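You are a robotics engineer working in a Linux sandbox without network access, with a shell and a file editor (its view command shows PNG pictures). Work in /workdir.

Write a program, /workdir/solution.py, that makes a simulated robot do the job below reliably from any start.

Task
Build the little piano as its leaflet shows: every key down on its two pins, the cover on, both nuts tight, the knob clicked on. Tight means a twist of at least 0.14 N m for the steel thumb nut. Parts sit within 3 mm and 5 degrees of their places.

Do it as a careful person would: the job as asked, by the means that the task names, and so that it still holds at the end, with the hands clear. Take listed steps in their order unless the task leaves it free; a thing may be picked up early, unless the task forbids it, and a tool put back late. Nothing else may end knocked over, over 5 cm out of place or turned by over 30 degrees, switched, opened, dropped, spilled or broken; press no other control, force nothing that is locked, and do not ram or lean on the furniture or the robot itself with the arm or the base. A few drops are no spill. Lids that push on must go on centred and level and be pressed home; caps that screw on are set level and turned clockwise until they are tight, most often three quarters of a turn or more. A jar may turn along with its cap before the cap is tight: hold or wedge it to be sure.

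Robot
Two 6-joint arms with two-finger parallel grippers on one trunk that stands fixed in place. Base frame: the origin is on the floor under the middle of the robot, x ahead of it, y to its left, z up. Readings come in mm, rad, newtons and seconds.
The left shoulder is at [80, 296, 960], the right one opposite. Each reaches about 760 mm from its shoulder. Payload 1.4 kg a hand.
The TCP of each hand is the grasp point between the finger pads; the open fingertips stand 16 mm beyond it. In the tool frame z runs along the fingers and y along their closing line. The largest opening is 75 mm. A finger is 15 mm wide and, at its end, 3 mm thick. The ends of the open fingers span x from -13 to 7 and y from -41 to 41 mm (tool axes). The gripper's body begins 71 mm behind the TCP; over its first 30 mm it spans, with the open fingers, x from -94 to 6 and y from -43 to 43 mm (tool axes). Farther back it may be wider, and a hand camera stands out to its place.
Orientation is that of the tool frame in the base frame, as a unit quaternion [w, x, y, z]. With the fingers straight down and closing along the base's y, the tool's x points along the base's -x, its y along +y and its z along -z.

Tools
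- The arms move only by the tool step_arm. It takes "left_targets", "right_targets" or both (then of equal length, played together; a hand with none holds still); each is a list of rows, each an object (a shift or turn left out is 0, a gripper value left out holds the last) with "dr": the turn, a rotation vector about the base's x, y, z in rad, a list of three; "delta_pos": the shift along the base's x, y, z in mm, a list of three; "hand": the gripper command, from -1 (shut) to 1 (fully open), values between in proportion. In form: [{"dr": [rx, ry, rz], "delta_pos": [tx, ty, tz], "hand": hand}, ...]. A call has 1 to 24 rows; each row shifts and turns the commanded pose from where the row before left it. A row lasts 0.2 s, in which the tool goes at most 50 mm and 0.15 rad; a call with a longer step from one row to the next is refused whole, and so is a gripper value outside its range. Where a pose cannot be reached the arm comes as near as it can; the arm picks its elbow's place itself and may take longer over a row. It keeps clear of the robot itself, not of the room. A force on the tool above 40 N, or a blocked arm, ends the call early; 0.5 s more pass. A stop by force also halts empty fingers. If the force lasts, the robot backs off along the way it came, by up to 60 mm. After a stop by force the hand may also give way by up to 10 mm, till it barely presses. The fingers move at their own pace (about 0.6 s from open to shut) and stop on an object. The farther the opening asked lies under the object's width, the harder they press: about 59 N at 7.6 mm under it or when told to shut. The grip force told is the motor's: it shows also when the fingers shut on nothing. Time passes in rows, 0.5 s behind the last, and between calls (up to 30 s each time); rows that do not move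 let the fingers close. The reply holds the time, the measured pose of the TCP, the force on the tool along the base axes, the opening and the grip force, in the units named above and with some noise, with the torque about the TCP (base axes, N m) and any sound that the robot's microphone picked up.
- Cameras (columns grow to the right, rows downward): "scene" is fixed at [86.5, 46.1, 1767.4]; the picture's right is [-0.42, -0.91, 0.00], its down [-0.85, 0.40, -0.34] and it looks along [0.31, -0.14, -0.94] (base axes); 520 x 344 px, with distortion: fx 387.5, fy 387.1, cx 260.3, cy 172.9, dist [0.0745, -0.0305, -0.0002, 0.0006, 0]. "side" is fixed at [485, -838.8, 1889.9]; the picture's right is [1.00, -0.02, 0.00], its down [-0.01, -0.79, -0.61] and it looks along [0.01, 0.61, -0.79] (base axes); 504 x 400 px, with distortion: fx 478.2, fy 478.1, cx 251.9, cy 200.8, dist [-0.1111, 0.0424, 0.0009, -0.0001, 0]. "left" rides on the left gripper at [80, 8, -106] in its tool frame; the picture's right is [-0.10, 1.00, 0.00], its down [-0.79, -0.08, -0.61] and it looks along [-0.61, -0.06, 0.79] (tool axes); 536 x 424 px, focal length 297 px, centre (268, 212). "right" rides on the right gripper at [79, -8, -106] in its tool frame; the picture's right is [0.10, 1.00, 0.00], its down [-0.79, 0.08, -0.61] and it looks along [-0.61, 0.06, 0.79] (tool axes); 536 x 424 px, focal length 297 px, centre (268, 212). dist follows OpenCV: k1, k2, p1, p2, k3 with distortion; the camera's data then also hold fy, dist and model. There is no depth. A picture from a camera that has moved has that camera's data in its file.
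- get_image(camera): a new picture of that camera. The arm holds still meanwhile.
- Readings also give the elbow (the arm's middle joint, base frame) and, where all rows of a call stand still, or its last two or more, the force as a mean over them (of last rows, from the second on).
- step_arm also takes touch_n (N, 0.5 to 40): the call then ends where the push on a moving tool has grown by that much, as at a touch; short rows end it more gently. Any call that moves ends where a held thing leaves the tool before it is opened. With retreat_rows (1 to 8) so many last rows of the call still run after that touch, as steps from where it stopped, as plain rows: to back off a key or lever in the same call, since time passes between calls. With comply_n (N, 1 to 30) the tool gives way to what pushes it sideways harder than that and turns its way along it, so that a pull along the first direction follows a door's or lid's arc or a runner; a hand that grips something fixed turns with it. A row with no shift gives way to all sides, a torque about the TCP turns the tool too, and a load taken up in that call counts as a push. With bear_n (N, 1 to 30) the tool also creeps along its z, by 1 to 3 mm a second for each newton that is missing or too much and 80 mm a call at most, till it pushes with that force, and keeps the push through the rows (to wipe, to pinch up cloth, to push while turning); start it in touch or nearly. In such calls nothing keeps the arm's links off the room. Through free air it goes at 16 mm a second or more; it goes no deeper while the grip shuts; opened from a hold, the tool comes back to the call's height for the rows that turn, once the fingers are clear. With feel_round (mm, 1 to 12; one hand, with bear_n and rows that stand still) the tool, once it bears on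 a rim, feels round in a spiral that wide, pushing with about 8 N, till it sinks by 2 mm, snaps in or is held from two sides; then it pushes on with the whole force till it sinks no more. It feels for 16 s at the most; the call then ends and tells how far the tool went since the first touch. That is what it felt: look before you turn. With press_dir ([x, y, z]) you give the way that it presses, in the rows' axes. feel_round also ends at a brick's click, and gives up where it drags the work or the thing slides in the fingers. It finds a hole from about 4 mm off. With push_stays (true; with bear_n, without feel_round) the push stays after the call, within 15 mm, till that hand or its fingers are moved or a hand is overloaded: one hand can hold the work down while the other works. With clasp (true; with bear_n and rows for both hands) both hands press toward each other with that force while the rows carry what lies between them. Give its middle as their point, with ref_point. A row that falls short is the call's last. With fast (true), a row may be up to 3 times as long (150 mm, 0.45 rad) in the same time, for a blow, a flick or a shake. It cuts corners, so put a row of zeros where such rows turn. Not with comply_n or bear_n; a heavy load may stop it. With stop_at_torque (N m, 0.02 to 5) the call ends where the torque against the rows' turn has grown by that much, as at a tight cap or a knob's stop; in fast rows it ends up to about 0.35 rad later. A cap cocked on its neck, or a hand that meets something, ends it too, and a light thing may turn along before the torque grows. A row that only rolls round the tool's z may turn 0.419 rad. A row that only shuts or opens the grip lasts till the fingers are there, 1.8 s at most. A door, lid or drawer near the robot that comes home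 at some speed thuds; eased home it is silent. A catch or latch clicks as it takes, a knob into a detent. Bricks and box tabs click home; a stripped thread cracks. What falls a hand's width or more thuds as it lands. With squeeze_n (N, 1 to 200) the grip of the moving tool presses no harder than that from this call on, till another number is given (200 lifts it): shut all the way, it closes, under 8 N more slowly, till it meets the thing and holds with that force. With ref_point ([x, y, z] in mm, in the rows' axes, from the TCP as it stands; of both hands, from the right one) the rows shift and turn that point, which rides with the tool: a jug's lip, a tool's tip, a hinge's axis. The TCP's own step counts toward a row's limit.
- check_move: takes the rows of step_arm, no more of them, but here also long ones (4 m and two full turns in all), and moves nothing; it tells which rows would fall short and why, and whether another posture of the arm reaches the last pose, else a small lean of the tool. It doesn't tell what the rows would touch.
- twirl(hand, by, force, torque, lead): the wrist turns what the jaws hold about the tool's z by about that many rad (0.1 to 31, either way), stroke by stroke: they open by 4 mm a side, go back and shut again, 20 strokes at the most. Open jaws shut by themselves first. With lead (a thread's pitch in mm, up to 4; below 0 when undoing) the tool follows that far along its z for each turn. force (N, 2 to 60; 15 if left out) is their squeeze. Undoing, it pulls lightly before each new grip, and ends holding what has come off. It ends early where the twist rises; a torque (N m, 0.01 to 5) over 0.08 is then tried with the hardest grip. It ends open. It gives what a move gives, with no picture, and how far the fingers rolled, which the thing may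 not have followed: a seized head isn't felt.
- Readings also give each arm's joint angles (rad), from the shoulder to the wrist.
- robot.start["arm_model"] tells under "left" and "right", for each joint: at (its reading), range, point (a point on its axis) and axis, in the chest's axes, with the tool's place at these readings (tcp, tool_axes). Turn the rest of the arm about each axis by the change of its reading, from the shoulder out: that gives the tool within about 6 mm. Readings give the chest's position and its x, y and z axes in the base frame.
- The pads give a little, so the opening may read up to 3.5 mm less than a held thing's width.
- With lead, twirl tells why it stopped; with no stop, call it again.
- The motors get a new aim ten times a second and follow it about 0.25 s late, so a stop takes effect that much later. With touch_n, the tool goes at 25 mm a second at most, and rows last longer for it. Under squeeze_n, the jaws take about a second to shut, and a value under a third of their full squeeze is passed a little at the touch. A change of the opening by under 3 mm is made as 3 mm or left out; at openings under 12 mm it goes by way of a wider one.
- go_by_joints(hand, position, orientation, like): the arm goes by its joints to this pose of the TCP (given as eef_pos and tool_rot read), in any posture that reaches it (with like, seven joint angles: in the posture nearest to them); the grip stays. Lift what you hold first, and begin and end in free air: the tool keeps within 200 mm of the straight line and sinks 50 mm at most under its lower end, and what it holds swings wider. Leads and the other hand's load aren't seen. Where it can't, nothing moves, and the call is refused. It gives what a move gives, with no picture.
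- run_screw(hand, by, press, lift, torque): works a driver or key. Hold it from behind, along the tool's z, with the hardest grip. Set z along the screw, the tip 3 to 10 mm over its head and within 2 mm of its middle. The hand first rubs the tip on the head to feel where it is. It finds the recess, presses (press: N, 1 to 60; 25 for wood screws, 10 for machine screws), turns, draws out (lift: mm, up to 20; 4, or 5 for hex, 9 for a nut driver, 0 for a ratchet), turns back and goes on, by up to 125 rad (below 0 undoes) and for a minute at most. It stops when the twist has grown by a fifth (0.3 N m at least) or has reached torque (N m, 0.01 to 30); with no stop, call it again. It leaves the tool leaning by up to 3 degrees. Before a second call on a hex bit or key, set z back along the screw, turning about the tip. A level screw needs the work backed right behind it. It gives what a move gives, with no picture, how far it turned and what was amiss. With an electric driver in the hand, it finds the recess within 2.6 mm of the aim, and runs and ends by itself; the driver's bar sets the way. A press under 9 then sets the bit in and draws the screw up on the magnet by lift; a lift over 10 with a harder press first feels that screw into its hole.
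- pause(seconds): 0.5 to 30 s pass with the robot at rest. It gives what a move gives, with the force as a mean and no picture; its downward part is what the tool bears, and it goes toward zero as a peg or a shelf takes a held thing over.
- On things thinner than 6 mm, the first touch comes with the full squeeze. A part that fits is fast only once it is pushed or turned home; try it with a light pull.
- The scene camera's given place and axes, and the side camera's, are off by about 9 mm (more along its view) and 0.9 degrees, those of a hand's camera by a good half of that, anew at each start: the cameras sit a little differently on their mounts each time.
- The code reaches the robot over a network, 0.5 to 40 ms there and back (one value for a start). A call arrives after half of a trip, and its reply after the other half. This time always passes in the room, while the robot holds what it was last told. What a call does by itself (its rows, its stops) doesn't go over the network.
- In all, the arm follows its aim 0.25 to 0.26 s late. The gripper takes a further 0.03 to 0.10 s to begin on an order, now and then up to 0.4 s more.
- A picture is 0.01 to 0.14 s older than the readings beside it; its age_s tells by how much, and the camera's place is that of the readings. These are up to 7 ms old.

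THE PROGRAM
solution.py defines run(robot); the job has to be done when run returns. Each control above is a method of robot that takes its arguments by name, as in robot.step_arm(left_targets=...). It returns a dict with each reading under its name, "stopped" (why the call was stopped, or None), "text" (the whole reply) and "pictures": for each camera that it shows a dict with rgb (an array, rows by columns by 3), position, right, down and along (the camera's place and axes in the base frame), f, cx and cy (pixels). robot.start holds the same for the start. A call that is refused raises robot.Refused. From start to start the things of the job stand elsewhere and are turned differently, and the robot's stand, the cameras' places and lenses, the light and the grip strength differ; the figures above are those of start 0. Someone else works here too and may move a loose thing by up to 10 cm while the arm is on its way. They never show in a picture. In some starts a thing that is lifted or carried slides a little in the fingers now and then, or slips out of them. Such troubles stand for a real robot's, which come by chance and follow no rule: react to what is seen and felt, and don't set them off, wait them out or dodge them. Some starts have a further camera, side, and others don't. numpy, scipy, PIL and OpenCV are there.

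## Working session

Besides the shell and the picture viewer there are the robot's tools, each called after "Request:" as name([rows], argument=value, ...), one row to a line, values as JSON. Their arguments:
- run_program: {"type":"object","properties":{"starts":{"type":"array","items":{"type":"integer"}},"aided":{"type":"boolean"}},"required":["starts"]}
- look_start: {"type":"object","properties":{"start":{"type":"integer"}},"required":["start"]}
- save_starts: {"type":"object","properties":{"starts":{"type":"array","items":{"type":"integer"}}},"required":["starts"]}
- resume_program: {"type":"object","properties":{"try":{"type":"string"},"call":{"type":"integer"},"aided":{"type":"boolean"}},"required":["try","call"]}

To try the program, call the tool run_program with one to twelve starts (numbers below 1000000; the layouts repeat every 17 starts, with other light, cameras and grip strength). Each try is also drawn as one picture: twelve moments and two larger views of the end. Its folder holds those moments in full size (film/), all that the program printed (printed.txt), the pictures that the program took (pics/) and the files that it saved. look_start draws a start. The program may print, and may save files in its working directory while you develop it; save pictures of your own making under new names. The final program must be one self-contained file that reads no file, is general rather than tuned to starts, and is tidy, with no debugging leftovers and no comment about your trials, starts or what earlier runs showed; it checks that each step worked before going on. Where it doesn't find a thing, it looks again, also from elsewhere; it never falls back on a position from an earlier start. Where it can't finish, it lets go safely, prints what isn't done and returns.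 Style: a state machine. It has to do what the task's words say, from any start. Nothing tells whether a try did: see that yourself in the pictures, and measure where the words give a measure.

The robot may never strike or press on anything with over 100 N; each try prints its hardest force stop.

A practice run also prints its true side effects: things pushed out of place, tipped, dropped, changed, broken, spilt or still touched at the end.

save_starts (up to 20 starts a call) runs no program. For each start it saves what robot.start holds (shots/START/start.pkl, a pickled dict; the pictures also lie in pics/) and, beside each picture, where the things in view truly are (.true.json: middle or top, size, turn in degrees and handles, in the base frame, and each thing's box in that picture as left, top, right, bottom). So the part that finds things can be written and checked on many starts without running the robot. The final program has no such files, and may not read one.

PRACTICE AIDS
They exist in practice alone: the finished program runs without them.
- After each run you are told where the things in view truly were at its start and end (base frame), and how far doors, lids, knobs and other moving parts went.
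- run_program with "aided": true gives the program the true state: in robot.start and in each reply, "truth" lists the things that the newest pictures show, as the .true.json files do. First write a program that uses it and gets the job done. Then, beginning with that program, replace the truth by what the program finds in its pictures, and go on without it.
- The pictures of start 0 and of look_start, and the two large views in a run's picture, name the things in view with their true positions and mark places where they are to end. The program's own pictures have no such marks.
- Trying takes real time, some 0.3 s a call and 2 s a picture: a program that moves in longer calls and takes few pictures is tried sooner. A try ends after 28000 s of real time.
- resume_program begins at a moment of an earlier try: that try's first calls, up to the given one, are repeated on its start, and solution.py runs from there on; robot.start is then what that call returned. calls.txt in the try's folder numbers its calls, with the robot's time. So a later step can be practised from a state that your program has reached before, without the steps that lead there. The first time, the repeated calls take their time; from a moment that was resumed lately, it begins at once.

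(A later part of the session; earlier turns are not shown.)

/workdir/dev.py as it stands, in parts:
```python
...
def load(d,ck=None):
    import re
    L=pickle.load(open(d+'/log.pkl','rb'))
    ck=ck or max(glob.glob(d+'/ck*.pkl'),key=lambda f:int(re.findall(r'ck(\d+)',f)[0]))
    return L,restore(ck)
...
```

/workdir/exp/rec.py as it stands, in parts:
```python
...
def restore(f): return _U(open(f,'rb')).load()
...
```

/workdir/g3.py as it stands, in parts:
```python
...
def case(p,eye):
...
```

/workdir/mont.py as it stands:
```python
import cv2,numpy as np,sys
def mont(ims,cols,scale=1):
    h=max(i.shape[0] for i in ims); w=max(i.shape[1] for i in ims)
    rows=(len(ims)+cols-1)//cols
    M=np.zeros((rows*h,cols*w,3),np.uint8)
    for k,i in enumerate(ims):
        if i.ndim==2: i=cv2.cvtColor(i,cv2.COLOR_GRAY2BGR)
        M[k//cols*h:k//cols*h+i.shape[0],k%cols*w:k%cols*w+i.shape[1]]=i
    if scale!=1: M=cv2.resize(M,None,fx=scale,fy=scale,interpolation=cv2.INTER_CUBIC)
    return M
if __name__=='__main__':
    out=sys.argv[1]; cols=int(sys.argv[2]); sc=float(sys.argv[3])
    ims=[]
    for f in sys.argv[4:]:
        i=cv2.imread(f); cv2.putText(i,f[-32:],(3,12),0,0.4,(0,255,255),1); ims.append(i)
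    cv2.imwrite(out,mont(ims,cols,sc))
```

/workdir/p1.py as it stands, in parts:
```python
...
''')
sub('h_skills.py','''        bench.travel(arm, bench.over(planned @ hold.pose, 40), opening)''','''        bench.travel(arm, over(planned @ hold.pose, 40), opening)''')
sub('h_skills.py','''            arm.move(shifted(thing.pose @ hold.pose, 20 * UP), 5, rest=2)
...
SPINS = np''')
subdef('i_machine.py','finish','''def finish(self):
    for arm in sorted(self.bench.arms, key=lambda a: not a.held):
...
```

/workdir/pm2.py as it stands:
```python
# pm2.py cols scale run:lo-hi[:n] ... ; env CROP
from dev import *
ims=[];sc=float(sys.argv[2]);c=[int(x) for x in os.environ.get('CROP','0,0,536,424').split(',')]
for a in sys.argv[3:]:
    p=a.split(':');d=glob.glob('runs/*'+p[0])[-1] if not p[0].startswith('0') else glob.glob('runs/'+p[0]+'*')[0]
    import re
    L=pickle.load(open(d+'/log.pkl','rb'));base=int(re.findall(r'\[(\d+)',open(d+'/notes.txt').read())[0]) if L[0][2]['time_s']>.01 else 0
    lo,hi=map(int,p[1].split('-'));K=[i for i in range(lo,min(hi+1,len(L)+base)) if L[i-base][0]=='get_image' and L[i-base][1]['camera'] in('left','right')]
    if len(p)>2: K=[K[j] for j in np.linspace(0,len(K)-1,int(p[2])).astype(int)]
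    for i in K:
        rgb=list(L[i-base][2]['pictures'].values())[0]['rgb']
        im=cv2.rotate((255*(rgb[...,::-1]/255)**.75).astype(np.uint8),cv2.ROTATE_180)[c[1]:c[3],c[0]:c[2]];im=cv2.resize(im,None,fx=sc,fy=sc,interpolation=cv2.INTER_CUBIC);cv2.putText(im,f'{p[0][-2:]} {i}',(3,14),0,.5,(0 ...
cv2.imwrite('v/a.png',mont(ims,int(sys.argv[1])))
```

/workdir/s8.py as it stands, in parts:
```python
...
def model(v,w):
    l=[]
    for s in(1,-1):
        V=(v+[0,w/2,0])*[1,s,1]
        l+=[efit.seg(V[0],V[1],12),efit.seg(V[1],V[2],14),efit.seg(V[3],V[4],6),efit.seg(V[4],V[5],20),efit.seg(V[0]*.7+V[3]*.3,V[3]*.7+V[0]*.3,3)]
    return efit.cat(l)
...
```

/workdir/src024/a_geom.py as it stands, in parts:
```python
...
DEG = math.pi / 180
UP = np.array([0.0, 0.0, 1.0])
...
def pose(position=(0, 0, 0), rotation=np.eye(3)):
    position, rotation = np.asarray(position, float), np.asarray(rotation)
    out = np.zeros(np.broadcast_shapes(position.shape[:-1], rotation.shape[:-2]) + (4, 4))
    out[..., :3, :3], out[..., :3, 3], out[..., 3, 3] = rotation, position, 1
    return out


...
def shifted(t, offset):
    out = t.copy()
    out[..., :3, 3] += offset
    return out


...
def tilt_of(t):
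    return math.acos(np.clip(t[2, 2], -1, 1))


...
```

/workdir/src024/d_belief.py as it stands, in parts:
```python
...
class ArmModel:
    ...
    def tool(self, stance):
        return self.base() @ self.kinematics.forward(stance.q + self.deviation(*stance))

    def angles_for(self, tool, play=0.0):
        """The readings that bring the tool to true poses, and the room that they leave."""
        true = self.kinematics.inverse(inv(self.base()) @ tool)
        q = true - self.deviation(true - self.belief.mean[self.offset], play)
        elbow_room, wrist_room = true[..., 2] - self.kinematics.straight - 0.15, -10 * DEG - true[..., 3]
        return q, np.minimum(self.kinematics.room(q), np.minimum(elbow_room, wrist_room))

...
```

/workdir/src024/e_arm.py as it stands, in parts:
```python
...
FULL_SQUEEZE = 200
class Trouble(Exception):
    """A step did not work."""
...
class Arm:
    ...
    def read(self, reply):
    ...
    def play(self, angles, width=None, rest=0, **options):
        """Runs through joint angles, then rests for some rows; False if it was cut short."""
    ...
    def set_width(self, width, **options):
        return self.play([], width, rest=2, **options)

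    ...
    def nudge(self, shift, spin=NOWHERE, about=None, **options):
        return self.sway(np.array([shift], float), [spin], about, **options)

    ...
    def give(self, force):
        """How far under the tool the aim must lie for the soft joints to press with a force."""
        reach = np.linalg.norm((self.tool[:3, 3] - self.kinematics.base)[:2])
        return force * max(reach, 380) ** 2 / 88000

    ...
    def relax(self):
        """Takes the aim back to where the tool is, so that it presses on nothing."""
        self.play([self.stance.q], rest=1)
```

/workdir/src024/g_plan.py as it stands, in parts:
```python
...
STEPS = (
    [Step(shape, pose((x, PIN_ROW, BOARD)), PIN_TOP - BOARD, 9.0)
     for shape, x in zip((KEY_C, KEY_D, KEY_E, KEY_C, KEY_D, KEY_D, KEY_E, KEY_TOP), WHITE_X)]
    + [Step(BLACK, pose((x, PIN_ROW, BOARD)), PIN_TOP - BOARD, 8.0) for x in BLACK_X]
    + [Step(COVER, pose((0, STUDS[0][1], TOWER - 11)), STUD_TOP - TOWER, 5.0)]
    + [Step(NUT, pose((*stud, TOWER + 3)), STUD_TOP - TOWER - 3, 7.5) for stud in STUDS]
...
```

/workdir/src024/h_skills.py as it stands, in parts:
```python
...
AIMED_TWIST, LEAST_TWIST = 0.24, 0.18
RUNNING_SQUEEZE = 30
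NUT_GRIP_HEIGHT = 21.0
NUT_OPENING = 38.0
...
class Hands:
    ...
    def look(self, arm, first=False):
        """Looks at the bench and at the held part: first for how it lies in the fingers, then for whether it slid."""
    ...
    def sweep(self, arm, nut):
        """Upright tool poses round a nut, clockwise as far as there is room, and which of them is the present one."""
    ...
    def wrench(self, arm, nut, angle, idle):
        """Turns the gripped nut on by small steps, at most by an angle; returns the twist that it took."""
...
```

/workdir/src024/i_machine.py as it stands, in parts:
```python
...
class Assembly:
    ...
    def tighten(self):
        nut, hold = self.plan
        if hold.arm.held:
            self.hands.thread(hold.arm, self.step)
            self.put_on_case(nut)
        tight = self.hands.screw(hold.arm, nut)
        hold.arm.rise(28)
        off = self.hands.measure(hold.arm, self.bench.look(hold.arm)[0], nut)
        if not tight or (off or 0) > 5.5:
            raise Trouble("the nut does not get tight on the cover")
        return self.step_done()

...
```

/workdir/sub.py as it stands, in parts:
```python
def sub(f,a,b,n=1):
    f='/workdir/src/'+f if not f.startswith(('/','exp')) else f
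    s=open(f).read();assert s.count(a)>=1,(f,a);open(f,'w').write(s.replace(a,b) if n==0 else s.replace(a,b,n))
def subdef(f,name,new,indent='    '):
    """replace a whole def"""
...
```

View /workdir/runs/024_start90/film.png

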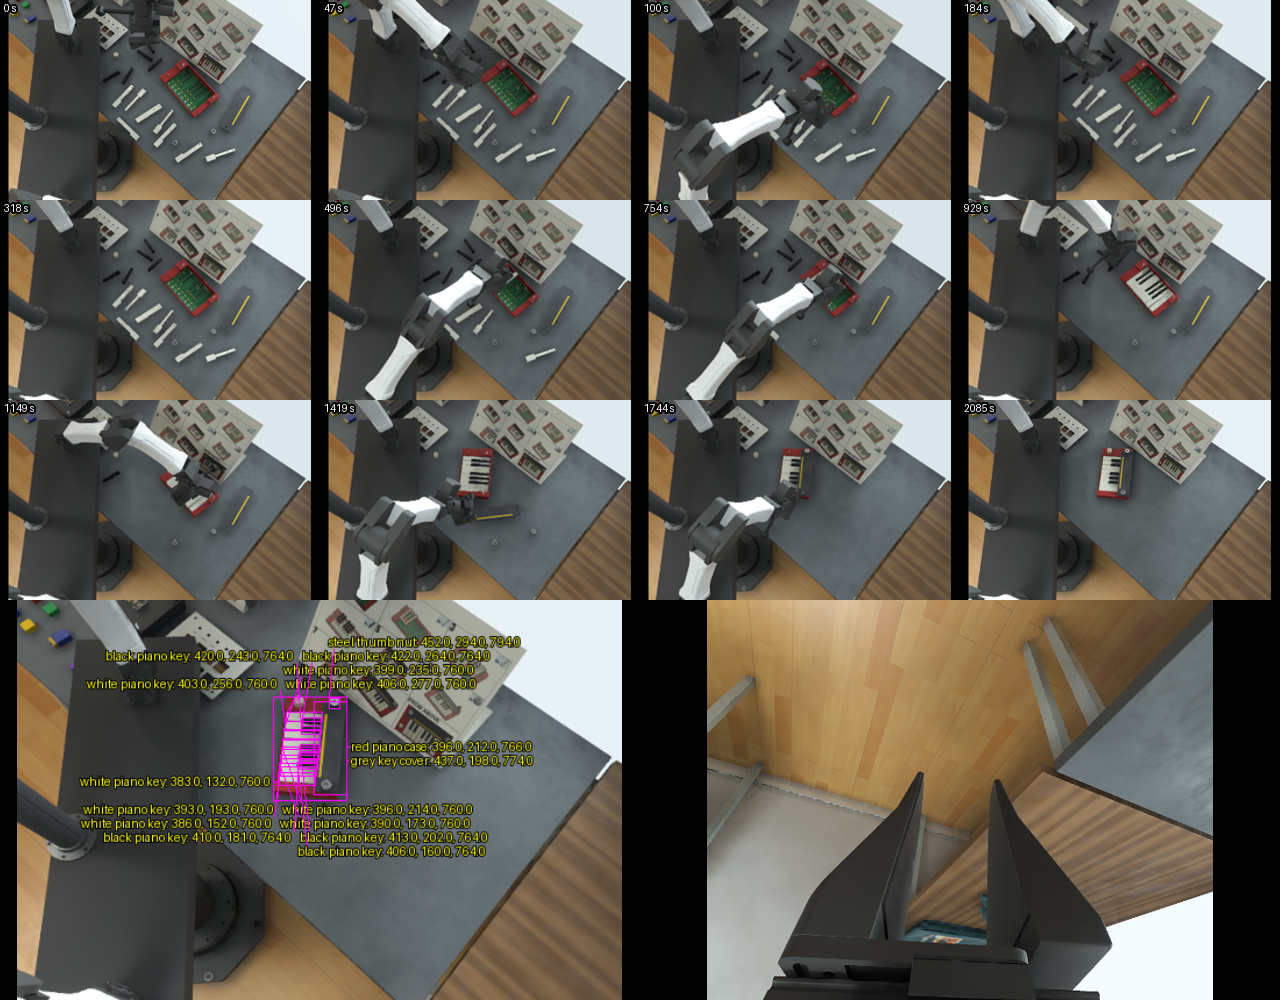

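```bash
cd /workdir && cat > n1.py <<'E'
from dev import *
import re
d=glob.glob('runs/'+sys.argv[1]+'*')[0];lo,hi=int(sys.argv[2]),int(sys.argv[3]);L=pickle.load(open(d+'/log.pkl','rb'))
cks=sorted((int(re.findall(r'ck(\d+)',f)[0]),f) for f in glob.glob(d+'/ck*.pkl'));f=([f for n,f in cks if n>=hi] or [cks[-1][1]])[0];m=restore(f);b=m.bench
stud=b.case.pose@STEPS[int(sys.argv[4])].seat
for i in range(lo,hi+1):
    n,kw,o=L[i]
    if n=='get_image' or isinstance(o,str): continue
    side=kw.get('hand') or ('left' if 'left_targets' in kw else 'right')
    if n=='step_arm': a=b.arms[side=='right']
    a.read(o);rows=kw.get(side+'_targets',[])
    r=sum(x.get('dr',[0,0,0])[2] for x in rows)/DEG
    print(i,len(rows),'turn',round(r,1),'q5',round(a.stance.q[5]/DEG,1),(a.tool[:3,3]-stud[:3,3]).round(1),'tilt',round(180-tilt_of(a.tool)/DEG,1),'w',a.width,'F',a.force.round(0),'T',a.torque,o.get('heard') or '',(o['stopped'] or '')[:0],'STOP' if o['stopped'] else '')
E
python n1.py 024_start90 1108 1151 14; CROP=168,100,368,300 python pm2.py 4 1.6 024_start90:1104-1153
```

```text
1109 2 turn 0.1 q5 -33.1 [-1.5  2.1 38. ] tilt 0.6 w 19.4 F [1. 0. 0.] T [0.05 0.02 0.  ]   
1110 2 turn 0.0 q5 -32.7 [-1.4  1.6 35.8] tilt 0.5 w 19.4 F [ 0.  0. -0.] T [-0.01  0.02 -0.01]   
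1111 2 turn -0.0 q5 -32.7 [-1.9  1.6 33.2] tilt 0.6 w 19.4 F [-0. -0. -0.] T [-0.01  0.01  0.  ]   
1112 2 turn -0.0 q5 -32.8 [-2.3  0.8 32.7] tilt 0.5 w 19.4 F [-4.  1. -0.] T [ 0.   -0.01 -0.03]   
1113 2 turn 0.0 q5 -32.8 [-1.8  1.  31.2] tilt 0.5 w 19.4 F [-2. -0. -1.] T [0.02 0.02 0.02]   
1114 2 turn -0.0 q5 -32.8 [-1.7  1.  31.1] tilt 0.5 w 19.4 F [-1. -0.  1.] T [0.01 0.03 0.02]   
1115 2 turn -0.0 q5 -32.9 [-1.3  1.1 30.8] tilt 0.6 w 19.4 F [-2.  1.  0.] T [0.02 0.05 0.04]   
1116 2 turn -0.0 q5 -32.8 [-1.2  1.  29.1] tilt 0.6 w 19.4 F [-2. -1.  0.] T [0.07 0.   0.02]   
1117 2 turn -0.0 q5 -32.8 [-1.   1.  27.7] tilt 0.6 w 19.4 F [-1.  0.  1.] T [ 0.05 -0.03  0.02]   
1118 2 turn -0.0 q5 -32.9 [-0.6  1.  27.1] tilt 0.5 w 19.4 F [-0.  0.  0.] T [0.01 0.   0.  ]   
1119 2 turn -0.0 q5 -32.9 [ 0.1  0.9 26.4] tilt 0.5 w 19.4 F [ 0. -0. -0.] T [0.02 0.01 0.  ]   
1120 2 turn 0.0 q5 -32.9 [ 0.2  1.  23.7] tilt 0.5 w 19.4 F [-2. -0.  0.] T [-0.04 -0.12  0.01]   
1122 2 turn 0.0 q5 -32.9 [ 0.2  0.9 23.7] tilt 0.5 w 19.4 F [ 1. -0.  0.] T [ 0.04  0.11 -0.01]   
1123 12 turn -80.0 q5 -110.3 [ 0.6  1.4 22.4] tilt 0.9 w 19.7 F [-0. -1.  6.] T [-0.17 -0.06  0.05]   
1124 2 turn 0.3 q5 -110.1 [ 0.5  1.1 22.6] tilt 1.3 w 19.7 F [ 1. -0.  3.] T [0.01 0.18 0.04]   
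1125 2 turn 0.0 q5 -110.1 [-2.   1.3 19.6] tilt 1.3 w 37.7 F [ 1. -0.  1.] T [-0.02  0.03  0.  ]   
1127 24 turn 172.2 q5 50.7 [-3.3 -4.5 15.5] tilt 1.2 w 37.7 F [ 5. -1.  0.] T [ 0.01  0.02 -0.02]   
1128 9 turn 60.0 q5 109.0 [-0.8 -3.  14.8] tilt 1.0 w 37.4 F [-0.  0.  1.] T [ 0.01 -0.02  0.01]   
1129 2 turn 0.0 q5 109.4 [ 0.4 -1.5 14.6] tilt 0.6 w 19.9 F [ 2. -0.  0.] T [ 0.    0.14 -0.01]   
1130 24 turn -179.9 q5 47.8 [-0.6 -1.3 15. ] tilt 1.1 w 19.9 F [ 2. -0.  1.] T [-0.03 -0.05 -0.05]   STOP
1131 0 turn 0.0 q5 47.8 [-0.6 -1.3 14.8] tilt 1.0 w 19.9 F [1. 0. 1.] T [-0.01  0.    0.02]   
1132 2 turn 0.0 q5 47.9 [-0.7 -1.6 14.8] tilt 0.9 w 19.7 F [-1.  0.  1.] T [-0.05 -0.05  0.01]   
1133 2 turn -1.5 q5 46.9 [-0.9 -1.3 14.7] tilt 1.0 w 19.7 F [-3.  0.  0.] T [0.01 0.03 0.07]   
1134 2 turn -1.5 q5 45.8 [-0.8 -1.4 14.7] tilt 1.1 w 19.7 F [-0.  0.  1.] T [0.04 0.06 0.04]   
1135 2 turn -1.5 q5 44.5 [-0.9 -1.7 14.8] tilt 0.9 w 19.9 F [ 0. -1. -1.] T [0.01 0.19 0.08]   
1136 2 turn -1.5 q5 43.5 [-0.9 -1.2 14.7] tilt 1.0 w 19.9 F [-2. -1.  1.] T [0.1  0.   0.06]   
1137 2 turn -1.5 q5 41.7 [-0.9 -1.7 14.7] tilt 0.9 w 19.7 F [-2.  1.  0.] T [-0.1   0.02  0.05]   
1138 2 turn -1.5 q5 40.4 [-1.1 -1.1 14.7] tilt 0.9 w 19.9 F [-0.  1.  0.] T [0.06 0.24 0.06]   
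1139 2 turn -1.5 q5 39.4 [-1.1 -1.1 14.7] tilt 1.0 w 19.9 F [1. 0. 0.] T [0.14 0.32 0.12]   
1140 2 turn -1.5 q5 38.5 [-1.1 -1.5 14.7] tilt 0.8 w 19.9 F [-1.  1.  1.] T [0.01 0.29 0.17]   
1141 2 turn -1.5 q5 37.6 [-1.1 -1.4 14.7] tilt 0.8 w 19.9 F [ 0.  0. -0.] T [-0.01  0.45  0.27]   
1142 2 turn -1.5 q5 36.3 [-1.1 -1.3 14.6] tilt 0.9 w 19.9 F [-0. -0. -0.] T [0.17 0.39 0.2 ]   
1143 2 turn -1.5 q5 35.5 [-1.2 -1.4 14.7] tilt 0.9 w 19.9 F [ 1. -1.  0.] T [0.01 0.44 0.32]   
1144 2 turn -1.5 q5 33.5 [-1.1 -1.4 14.7] tilt 0.9 w 19.9 F [-1. -1.  0.] T [-0.06  0.32  0.27]   
1145 2 turn -1.5 q5 32.1 [-1.1 -1.4 14.6] tilt 1.0 w 19.9 F [-1. -0. -1.] T [0.02 0.35 0.24]   
1146 2 turn -1.5 q5 31.1 [-1.2 -1.3 14.7] tilt 0.9 w 19.9 F [ 0.  0. -0.] T [0.01 0.37 0.28]   
1147 2 turn -1.5 q5 29.9 [-1.3 -1.4 14.7] tilt 0.9 w 19.9 F [-0. -0.  1.] T [0.03 0.39 0.32]   
1148 2 turn -1.5 q5 28.7 [-1.2 -1.4 14.7] tilt 0.9 w 19.9 F [-0. -1.  1.] T [0.17 0.4  0.35]   
1149 2 turn 3.0 q5 29.0 [-1.  -1.1 14.6] tilt 0.9 w 19.9 F [-1. -1.  1.] T [0.01 0.21 0.1 ]   
1150 2 turn 0.0 q5 29.0 [-0.8 -3.  14.9] tilt 1.4 w 37.9 F [ 1. -0.  1.] T [-0.01 -0.01 -0.01]   
1151 9 turn 0.0 q5 28.9 [-3.4 -3.1 44. ] tilt 1.4 w 37.9 F [ 0.  0. -1.] T [-0.04 -0.03  0.  ]   
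```

View /workdir/v/a.png

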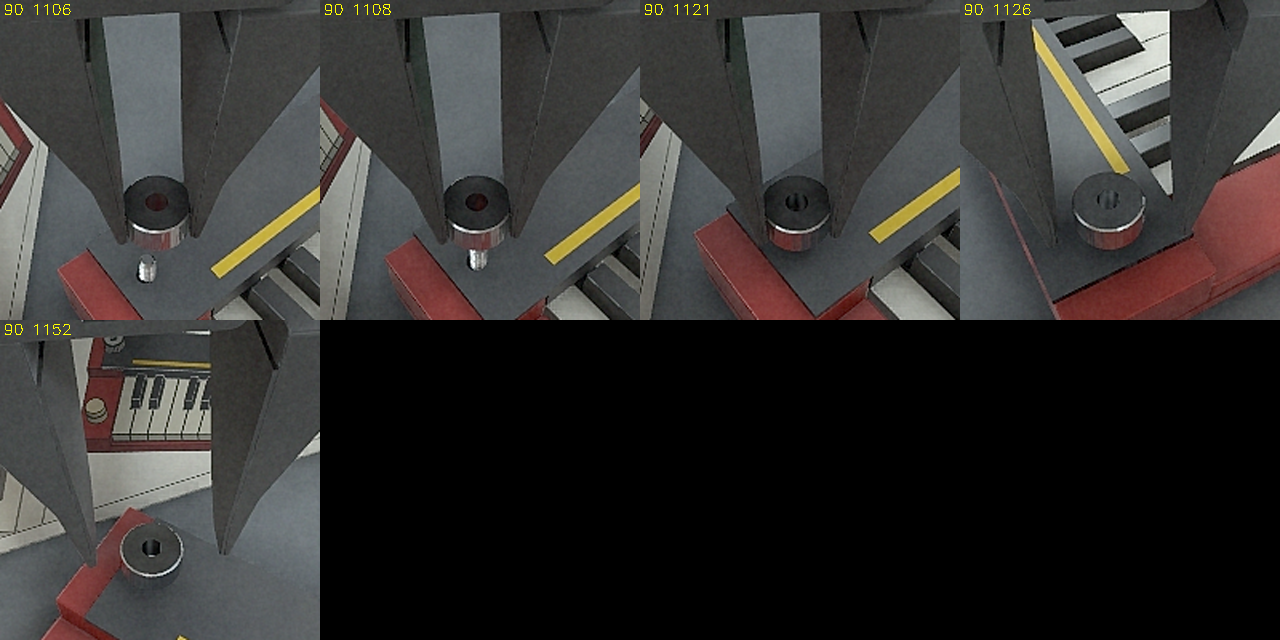

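```bash
cd /workdir && python n1.py 024_start90 1212 1326 15 | awk '$2>2 || /STOP/ || NR%4==0' | cut -c1-140 | head -75
```

```text
1213 5 turn 0.1 q5 39.0 [-0.3 -0.3 40.3] tilt 0.2 w 19.4 F [-0.  0. -0.] T [-0.02  0.01  0.02]   
1217 2 turn 0.1 q5 39.4 [-1.3 -0.2 32.5] tilt 0.1 w 19.4 F [ 4. -1. -0.] T [-0.03  0.03 -0.05]   
1221 2 turn -0.1 q5 39.6 [-0.1 -0.7 27.1] tilt 0.2 w 19.4 F [ 2. -1.  1.] T [0.04 0.04 0.03]   
1226 2 turn 0.0 q5 39.8 [-0.2 -0.8 22.1] tilt 0.2 w 19.4 F [ 2. -1.  0.] T [0.09 0.03 0.01]   
1227 23 turn -160.2 q5 -110.8 [ 1.4  1.2 20.9] tilt 0.4 w 19.4 F [-1.  0.  3.] T [-0.13 -0.07  0.03]   
1231 24 turn 172.1 q5 50.6 [ 0.1  0.3 14.7] tilt 0.3 w 37.4 F [-3.  1. -1.] T [ 0.03 -0.03 -0.06]   
1232 9 turn 60.0 q5 109.2 [-0.9  0.1 15.3] tilt 0.5 w 37.4 F [ 1.  0. -0.] T [ 0.03 -0.01  0.  ]   
1234 24 turn -180.0 q5 -44.7 [-0.9 -0.6 14.9] tilt 0.4 w 19.9 F [-2.  2. -0.] T [ 0.11  0.06 -0.05]   STOP
1235 0 turn 0.0 q5 -44.7 [-0.8 -0.8 14.8] tilt 0.3 w 19.9 F [-2.  1. -0.] T [ 0.08 -0.09  0.02]   
1239 2 turn -1.5 q5 -47.1 [-0.8 -1.8 14.5] tilt 0.4 w 19.7 F [-1.  0.  1.] T [-0.04 -0.39  0.09]   
1243 2 turn -1.5 q5 -52.8 [-0.8 -1.4 14.8] tilt 0.3 w 19.7 F [ 1. -2.  2.] T [0.19 0.07 0.19]   
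1247 2 turn -1.5 q5 -59.3 [-0.5 -0.8 14.7] tilt 0.4 w 19.9 F [ 2. -0.  2.] T [ 0.1  -0.06  0.14]   
1251 2 turn 0.0 q5 -61.8 [-0.1 -1.1 15.2] tilt 0.5 w 37.9 F [-1.  1.  0.] T [-0.02 -0.02  0.02]   
1253 24 turn 175.6 q5 101.6 [-0.5 -1.  17.8] tilt 0.3 w 37.9 F [ 4. -0. -1.] T [-0.02  0.03 -0.04]   
1256 24 turn -180.3 q5 -58.3 [ 0.  -1.1 16.3] tilt 0.5 w 19.7 F [ 0. -2.  4.] T [-0.05 -0.11  0.04]   
1257 8 turn -52.1 q5 -110.6 [-1.2 -0.1 16.1] tilt 0.4 w 19.7 F [ 4. -5.  1.] T [0.13 0.08 0.07]   
1261 24 turn 172.0 q5 50.9 [-0.6 -1.6 18.5] tilt 0.5 w 37.7 F [ 2. -1. -1.] T [ 0.03  0.01 -0.04]   
1262 9 turn 60.0 q5 109.5 [-1.  -0.8 16.1] tilt 0.6 w 37.7 F [-1.  1. -0.] T [ 0.   -0.01 -0.01]   
1264 24 turn -180.0 q5 -58.1 [-0.  -0.5 15.6] tilt 0.2 w 19.9 F [ 1. -2.  4.] T [-0.08 -0.04  0.08]   
1265 8 turn -52.7 q5 -110.5 [-0.1  0.1 14.8] tilt 0.7 w 19.9 F [-1. -1.  4.] T [-0.12  0.03  0.08]   
1269 24 turn 171.9 q5 50.8 [-0.8 -1.6 17.4] tilt 0.5 w 37.9 F [ 3. -1.  0.] T [-0.02  0.05 -0.05]   
1270 9 turn 60.0 q5 109.8 [-0.7 -1.3 17.2] tilt 0.4 w 37.9 F [ 2. -0.  0.] T [ 0.    0.05 -0.01]   
1272 24 turn -180.0 q5 -58.1 [ 0.5 -0.6 17.2] tilt 0.2 w 19.9 F [ 3. -2.  4.] T [0.05 0.1  0.07]   
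1273 8 turn -52.7 q5 -110.8 [-0.2  0.2 16.1] tilt 0.5 w 19.9 F [ 1. -1.  4.] T [ 0.02  0.03 -0.01]   
1274 2 turn 0.4 q5 -110.9 [-0.5  0.  16.4] tilt 0.6 w 19.9 F [-1.  1.  0.] T [ 0.01 -0.03 -0.02]   
1277 24 turn 172.3 q5 51.1 [-0.9 -2.4 18.1] tilt 0.4 w 37.9 F [ 2. -0. -1.] T [-0.07  0.04 -0.06]   
1278 9 turn 60.0 q5 109.7 [-0.5 -0.3 18.6] tilt 0.7 w 37.9 F [ 2. -1. -0.] T [-0.03  0.03 -0.02]   
1279 2 turn 0.0 q5 109.8 [-0.8 -0.1 18.2] tilt 0.5 w 19.4 F [ 3. -1.  0.] T [0.05 0.08 0.  ]   
1280 24 turn -180.0 q5 -58.3 [ 0.6 -0.9 17.2] tilt 0.2 w 19.4 F [ 0. -2.  4.] T [ 0.04 -0.05  0.07]   
1281 8 turn -52.7 q5 -110.3 [-0.7 -0.3 16.7] tilt 0.5 w 19.4 F [-1.  0.  2.] T [-0.07 -0.05  0.04]   
1283 2 turn 0.0 q5 -110.2 [-1.  -1.2 16.9] tilt 0.5 w 38.4 F [ 0. -0. -0.] T [ 0.03 -0.01  0.04]   
1285 24 turn 171.8 q5 50.6 [-0.2 -1.  17.6] tilt 0.4 w 38.4 F [ 3. -2. -1.] T [ 0.03  0.03 -0.02]   
1286 9 turn 60.0 q5 109.8 [-0.2 -1.5 18.1] tilt 0.6 w 38.4 F [ 2. -1. -1.] T [-0.02  0.   -0.03]   
1288 24 turn -180.0 q5 -58.3 [ 1.5  0.1 17.6] tilt 0.2 w 19.7 F [ 4. -4.  3.] T [ 0.11 -0.11  0.06]   
1289 8 turn -52.8 q5 -110.6 [ 0.  -0.6 17.1] tilt 0.3 w 19.7 F [-1.  1.  2.] T [-0.23 -0.09  0.05]   
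1293 24 turn 172.0 q5 50.9 [-1.9 -3.  17.5] tilt 0.5 w 37.7 F [-4.  2.  0.] T [-0.03  0.04 -0.02]   
1294 9 turn 60.0 q5 109.9 [-1.5 -1.3 17.2] tilt 0.4 w 37.7 F [-2.  2.  0.] T [-0.01 -0.01 -0.04]   
1296 24 turn -180.0 q5 -58.3 [ 0.7 -1.5 16.7] tilt 0.3 w 19.9 F [ 1. -2.  4.] T [-0.1  -0.17  0.08]   
1297 8 turn -52.7 q5 -110.4 [-0.8 -1.5 16.5] tilt 0.6 w 19.9 F [-0.  0.  0.] T [-0.17 -0.15 -0.03]   
1301 24 turn 172.1 q5 50.8 [ 0.2 -2.2 18.4] tilt 0.3 w 37.9 F [ 4. -2. -0.] T [-0.02  0.02 -0.05]   
1302 9 turn 60.0 q5 109.5 [-0.  -1.1 17.8] tilt 0.5 w 37.9 F [ 2. -1.  0.] T [0.02 0.   0.03]   
1304 24 turn -180.0 q5 -58.3 [ 1.1 -0.4 17.4] tilt 0.4 w 19.7 F [ 3. -2.  3.] T [ 0.08 -0.09  0.07]   
1305 8 turn -52.7 q5 -110.4 [-0.1 -0.3 16.5] tilt 0.6 w 19.7 F [-0.  0.  3.] T [-0.13 -0.08  0.01]   
1306 2 turn 0.8 q5 -110.4 [-0.3 -0.4 16.7] tilt 0.6 w 19.7 F [-2.  2.  1.] T [-0.1  -0.11  0.01]   
1309 24 turn 171.9 q5 51.0 [ 1.  -2.4 18. ] tilt 0.4 w 37.7 F [ 5. -2. -1.] T [-0.03  0.03 -0.06]   
1310 9 turn 60.0 q5 109.6 [-0.7 -0.8 17.8] tilt 0.5 w 37.7 F [ 2. -1. -1.] T [-0.02  0.   -0.03]   
1311 2 turn 0.0 q5 109.8 [-0.6 -0.8 17.3] tilt 0.4 w 19.7 F [ 2. -1.  0.] T [-0.01  0.15  0.  ]   
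1312 24 turn -180.0 q5 -57.9 [ 0.8 -1.  16.6] tilt 0.4 w 19.7 F [ 0. -2.  3.] T [-0.11 -0.21  0.08]   
1313 8 turn -52.7 q5 -79.2 [ 0.1  0.1 16.4] tilt 0.3 w 19.7 F [ 1.  1. -1.] T [ 0.12  0.13 -0.04]   STOP
1315 2 turn 0.0 q5 -79.2 [ 0.1 -0.1 16.2] tilt 0.4 w 19.4 F [-2.  1.  0.] T [-0.17 -0.21 -0.06]   
1319 2 turn -1.5 q5 -83.0 [-0.3 -0.7 16.1] tilt 0.5 w 19.4 F [ 1. -2.  0.] T [0.16 0.15 0.27]   
1323 2 turn -1.5 q5 -88.5 [-0.3 -0.5 16.2] tilt 0.8 w 19.4 F [ 2. -1.  1.] T [0.23 0.23 0.36]   
1326 9 turn 0.0 q5 -88.2 [-1.7  0.7 45.4] tilt 0.4 w 38.4 F [ 1. -1. -1.] T [-0.06 -0.03  0.01]   
```

```bash
cd /workdir; ls runs/024_start90 | head -20; cat runs/024_start90/printed.txt | tail -5
```

```text
calls.txt
ck1029_1551.30.pkl
ck1083_1619.10.pkl
ck1104_1648.00.pkl
ck1153_1710.00.pkl
ck1188_1755.70.pkl
ck1210_1785.70.pkl
ck1328_2009.00.pkl
ck1352_2041.20.pkl
ck1387_2080.90.pkl
ck139_391.80.pkl
ck185_458.00.pkl
ck239_526.70.pkl
ck278_576.60.pkl
ck332_638.70.pkl
ck383_698.30.pkl
ck434_764.40.pkl
ck482_825.60.pkl
ck498_844.40.pkl
ck547_910.90.pkl
[1388 3157s] END count 17 troubles 0
```

```bash
cd /workdir
cat > n2.py <<'E'
from dev import *
import re
for d in sorted(glob.glob('runs/'+sys.argv[1]+'_start*')):
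    L=pickle.load(open(d+'/log.pkl','rb'));N=open(d+'/notes.txt').read()
    cks=sorted((int(re.findall(r'ck(\d+)',f)[0]),f) for f in glob.glob(d+'/ck*.pkl'))
    base=int(re.findall(r'\[(\d+)',N)[0]) if L[0][2]['time_s']>.01 else 0
    ends=[int(x) for x in re.findall(r'\[(\d+) \d+s\]   screw',N)]
    for lo,k in re.findall(r'== ck (\d+) TIGHTEN (\d+)',N):
        lo,k=int(lo),int(k);hi=min([e for e in ends if e>lo],default=0)
        if not hi: continue
        m=restore(([f for n,f in cks if n>=hi] or [cks[-1][1]])[0]);b=m.bench;stud=b.case.pose@STEPS[k].seat
        tot=0;zs=[];last=None;h=[x for x in re.findall(r'\[(\d+) \d+s\]   height \[.*?\] \[ ?\S+ +(\S+?) ?\]',N) if lo<int(x[0])<hi]
        for i in range(int(h[-1][0]),hi+1):
            n,kw,o=L[i-base]
            if n!='step_arm' or isinstance(o,str): continue
            side='left' if 'left_targets' in kw else 'right';a=b.arms[side=='right'];a.read(o)
            if last is not None and a.width<24 and last[1]<24: tot+=last[0]-a.stance.q[5]
            z=a.tool[2,3]-stud[2,3]
            if last is not None and a.width<24 and last[1]>24: zs.append(f'{z:.1f}')
            if o['stopped']: zs.append(f'S{z:.1f}@{tot/2/math.pi:.1f}')
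            last=a.stance.q[5],a.width
        print(d[-2:],k,side[0],'h0',h[-1][1],'turns %.2f'%(tot/2/math.pi),' '.join(zs))
E
python n2.py 024
```

```text
80 14 l h0 7.4 turns 5.77 16.9 18.2 19.1 17.7 17.4 16.9 18.6 18.3 16.9 S16.3@5.7
80 15 l h0 8.3 turns 5.56 19.6 18.2 18.9 19.0 19.2 19.1 19.0 19.1 19.8 S19.1@5.5
81 14 l h0 8. turns 5.78 14.4 14.8 15.0 15.0 14.7 14.5 15.7 14.6 14.6 S15.1@5.7 18.8 S19.1@5.8
81 15 l h0 5.8 turns 5.74 17.9 17.3 18.3 16.6 17.1 17.1 16.5 16.7 17.2 S16.9@5.7
82 14 l h0 8.5 turns 5.83 16.1 17.2 15.6 S15.0@2.1 19.5 18.9 18.3 18.8 19.3 18.5 S17.1@5.8 18.5
82 15 r h0 8.1 turns 5.74 16.4 15.5 17.2 15.7 15.8 16.5 16.0 16.1 16.1 S15.8@5.7
83 14 l h0 8.6 turns 5.75 16.0 15.5 14.9 S15.2@1.6 19.2 18.4 19.1 18.5 18.4 17.7 18.3 S17.7@5.7
83 15 l h0 7. turns 5.77 16.9 17.0 16.6 16.9 16.9 16.3 16.4 16.6 16.6 S15.5@5.7 17.9
84 14 r h0 7.9 turns 5.77 15.0 14.7 14.7 S14.6@1.8 17.8 17.3 17.6 17.6 17.0 17.8 16.5 S15.9@5.7
84 15 r h0 7.6 turns 5.77 15.7 15.1 17.8 15.6 15.4 15.7 15.4 15.3 14.6 S14.1@5.7 18.3 S18.5@5.8
85 14 l h0 7.9 turns 5.67 15.8 16.9 16.4 16.6 16.3 15.7 16.1 16.4 16.3 S15.7@5.6
85 15 l h0 8. turns 5.94 15.2 15.8 15.9 17.0 15.7 17.2 15.5 14.7 15.6 S14.7@5.9 18.6
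86 14 l h0 7.7 turns 5.78 15.2 S14.6@0.6 17.8 17.8 19.1 17.0 17.6 17.1 18.5 17.1 17.6 S17.0@5.7
86 15 r h0 6.1 turns 5.82 15.8 15.2 14.7 14.8 15.1 15.3 14.9 15.6 16.0 S15.2@5.7 18.3 S18.3@5.8
87 14 r h0 8.2 turns 5.77 15.7 15.0 S14.4@1.3 18.7 17.7 19.2 19.6 18.2 17.9 19.1 19.2 S18.6@5.7
87 15 r h0 7.7 turns 5.72 14.7 15.9 16.6 15.0 15.6 16.4 16.3 16.7 15.3 S14.8@5.7
88 14 l h0 6.8 turns 5.75 16.9 17.2 16.7 16.8 15.8 17.9 16.9 16.7 17.4 S16.9@5.7
88 15 r h0 6.7 turns 5.82 16.7 16.9 14.5 S15.0@1.9 17.9 18.8 18.0 17.7 19.6 17.2 18.4 S17.8@5.8
89 14 l h0 7.5 turns 5.79 15.2 S14.9@0.6 16.7 17.3 16.2 15.3 16.6 16.8 16.2 17.9 15.9 S15.6@5.7
89 15 r h0 7.8 turns 5.76 14.8 15.5 15.2 15.6 15.2 S15.5@3.1 18.7 18.6 18.5 18.7 19.2 S19.0@5.7
90 14 l h0 5.9 turns 0.44 14.6 S15.0@0.4
90 15 l h0 8.1 turns 5.73 15.3 S14.9@0.8 17.3 16.4 17.5 18.2 18.1 17.5 17.8 17.3 S16.4@5.7
91 14 l h0 5.8 turns 5.78 16.2 15.8 15.1 15.4 15.9 15.7 15.8 15.6 15.5 16.4 S15.7@5.7
91 15 r h0 6.5 turns 6.00 16.1 15.7 15.1 15.2 15.3 16.1 15.2 14.9 14.9 15.0 S15.0@5.9 17.5 S17.6@6.0
```

```bash
cd /workdir
cat > p2.py <<'E'
from sub import *
sub('h_skills.py','NUT_GRIP_HEIGHT = 21.0','NUT_GRIP_HEIGHT = 20.5')
subdef('h_skills.py','screw','''def wind_back(self, arm, nut, lift):
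    """Turns the open fingers back round a nut, their tips clear of the cover; returns the lift that the aim needs."""
    tools, now = self.sweep(arm, nut)
    arm.play(list(arm.model.angles_for(shifted(tools[:now + 1][::-1], lift * UP))[0]), rest=1)
    sags = [(tools[0] - arm.tool)[2, 3]]
    while abs(sags[-1]) > 1.8 and len(sags) < 6:
        arm.nudge(np.clip(sags[-1], -2, 4) * UP)
        sags.append((tools[0] - arm.tool)[2, 3])
    return np.clip(lift + 0.7 * sags[0], -3, 12)

def screw(self, arm, nut):
    """Turns a nut that the fingers hold on its stud clockwise, stroke by stroke, till two grips find it tight."""
    turned, idle, stop, lift, snug, firm = 0.0, [0.04], 0.12, 5.0, False, 0
    for _ in range(70):
        tools, now = self.sweep(arm, nut)
        arm.set_width(0, squeeze_n=RUNNING_SQUEEZE)
        if not 17 < arm.width < 23:
            raise Trouble(f"the grip on the nut is {arm.width:.0f} mm wide")
        start = arm.stance.q[5]
        if not snug:
            tools[:, 2, 3] = arm.tool[2, 3] - arm.give(2.5)
            free = arm.play(list(arm.model.angles_for(tools[now + 1:])[0]), rest=1, stop_at_torque=stop)
            snug = not free or arm.torque[2] > np.median(idle) + 0.07
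            idle += [arm.torque[2]] if free else []
        left = (len(tools) - 1 - now) * 7.5 * DEG - (start - arm.stance.q[5])
        if snug and left > 40 * DEG:
            twist = self.wrench(arm, nut, left, np.median(idle))
            snug = twist > LEAST_TWIST / 2
            firm, stop = (firm + (twist > LEAST_TWIST), stop) if snug else (0, stop + 0.02)
        turned += start - arm.stance.q[5]
        arm.relax()
        arm.set_width(NUT_OPENING, squeeze_n=FULL_SQUEEZE)
        if firm == 2 or turned > 24 * math.pi:
            break
        self.bench.look(arm)
        lift = self.wind_back(arm, nut, lift)
    return firm > 0
''')
sub('i_machine.py','(off or 0) > 5.5','(off or 0) > 4.5')
E
cat sub.py; python p2.py; head -5 runs/024_start90/calls.txt | cut -c1-400; cat exp/rec.py; awk 'length>120 {print FILENAME": "FNR": "length}' src/*.py; python undefined.py 1
```

```text
def sub(f,a,b,n=1):
    f='/workdir/src/'+f if not f.startswith(('/','exp')) else f
    s=open(f).read();assert s.count(a)>=1,(f,a);open(f,'w').write(s.replace(a,b) if n==0 else s.replace(a,b,n))
def subdef(f,name,new,indent='    '):
    """replace a whole def"""
    import re
    f='/workdir/src/'+f;L=open(f).read().split('\n');i=[k for k,l in enumerate(L) if l.startswith(f'{indent}def {name}(')];assert len(i)==1,(name,i);i=i[0];j=i+1
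    while j<len(L) and (not L[j].strip() or L[j].startswith(indent+' ')): j+=1
    while not L[j-1].strip(): j-=1
    if L[i-1].strip().startswith('@'): i-=1
    if new and not new.lstrip('\n').startswith(indent): new='\n'.join(indent+l if l else l for l in new.split('\n'))
    L[i:j]=new.strip('\n').split('\n') if new else []
    s='\n'.join(L)
    if not new: s=s.replace('\n\n\n'+indent+'def','\n\n'+indent+'def') if indent else s.replace('\n\n\n\n\n','\n\n\n')
    open(f,'w').write(s)
1 4.8 s step_arm
2 4.8 s get_image
3 13.3 s step_arm
4 14.2 s step_arm
5 14.2 s get_image


import pickle,time,traceback,sys,os,io
np.set_printoptions(suppress=True,linewidth=200,precision=2)
class Rec:
    def __init__(s,robot):
        s.base=0;s.r=robot;s.start=robot.start;s.Refused=robot.Refused;s.log=[('start',{},robot.start)];s.notes=[];s.t0=time.time();s.off=type(robot).__name__=='Off'
    def __getattr__(s,name):
        def call(**kw):
            try: o=getattr(s.r,name)(**kw)
            except s.Refused as e: s.log.append((name,kw,str(e)));raise
            s.log.append((name,kw,o))
            if o.get('stopped') and 'touch_n' not in kw: say('  stopped:',name,o['stopped'])
            return o
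        return call
    def save(s):
        if not s.off: pickle.dump(s.log,open('log.pkl','wb'));open('notes.txt','w').write('\n'.join(s.notes))
REC=None
def say(*a,loud=False):
    f=io.StringIO();print(f'[{len(REC.log)-1+getattr(REC,"base",0)} {time.time()-REC.t0:.0f}s]',*[round(float(x),2) if isinstance(x,(float,np.floating)) else x for x in a],file=f,end='');REC.notes.append(f.getvalue())
    if loud or REC.off: print(f.getvalue())
class _P(pickle.Pickler):
    def persistent_id(s,o):
        if isinstance(o,Rec): return 'robot'
        if isinstance(o,(Shape,type)):
            for k,v in globals().items():
                if v is o and (isinstance(o,Shape) or o.__module__==Rec.__module__): return k
class _U(pickle.Unpickler):
    def persistent_load(s,k): return REC if k=='robot' else globals()[k]
def checkpoint(b):
    if not REC.off: _P(open(f'ck{len(REC.log)-1}.pkl','wb')).dump(b)
    say('checkpoint')
def restore(f): return _U(open(f,'rb')).load()
def run(robot):
    global REC
    REC=Rec(robot)
    try: main(REC)
    except Exception as e:
        if REC.off: raise
        print(traceback.format_exc()[-900:])
    finally: REC.save()
src/c_vision.py: 298: 121
src/f_world.py: 186: 127
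src/f_world.py: 358: 123
src/f_world.py: 401: 123
src/f_world.py: 408: 126
src/g_plan.py: 91: 126
src/g_plan.py: 145: 125
src/g_plan.py: 204: 121
src/g_plan.py: 294: 126
src/g_plan.py: 316: 136
src/h_skills.py: 67: 129
src/h_skills.py: 220: 122
once: ['lift_off', 'persistent_load', 'persistent_id', 'from_reading', 'jacobian', 'orient', 'set_down', 'move_case', 'put_back', '__getattr__', 'straighten', 'finish']
long: 23 lines 2670
```

```bash
cd /workdir && grep -n "wind_back" src/h_skills.py && grep -E "TROUBLE" -B3 -A3 runs/024_start83/notes.txt | cut -c1-170 | head -40
```

```text
219:    def wind_back(self, arm, nut, lift):
254:            lift = self.wind_back(arm, nut, lift)
[295 886s]   leans [-0.4 -0.4  1.3]
[296 887s] == ck 296 CHOOSE 3
[296 888s] FERRY white key C/F [197.  69.] -40 L at [ -3. -40.  18.] yaw 90 tilt 15 [370. 230.]
[301 900s] TROUBLE FERRY 3 the white key C/F is not where it was
[394 1285s] survey False ['white key D/G/A'] 16
[395 1288s] == ck 395 CHOOSE 3
[395 1288s] FERRY white key C/F [222.  86.] -39 L at [ -3. -40.  18.] yaw 90 tilt 15 [349. 252.]
--
[531 1461s]   touch 0.12
[532 1462s]   leans [-0.3 -0.4  0.1 -0.5 -0. ]
[533 1463s] == ck 533 CHOOSE 5
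[533 1463s] TROUBLE CHOOSE 5 no white key D/G/A was found
[568 1606s] survey True [] 17
[569 1607s] == ck 569 CHOOSE 5
[569 1607s] MOUNT white key D/G/A [295.  22.] -43 L at [  0. -46.  20.] yaw 90 tilt 24 
```

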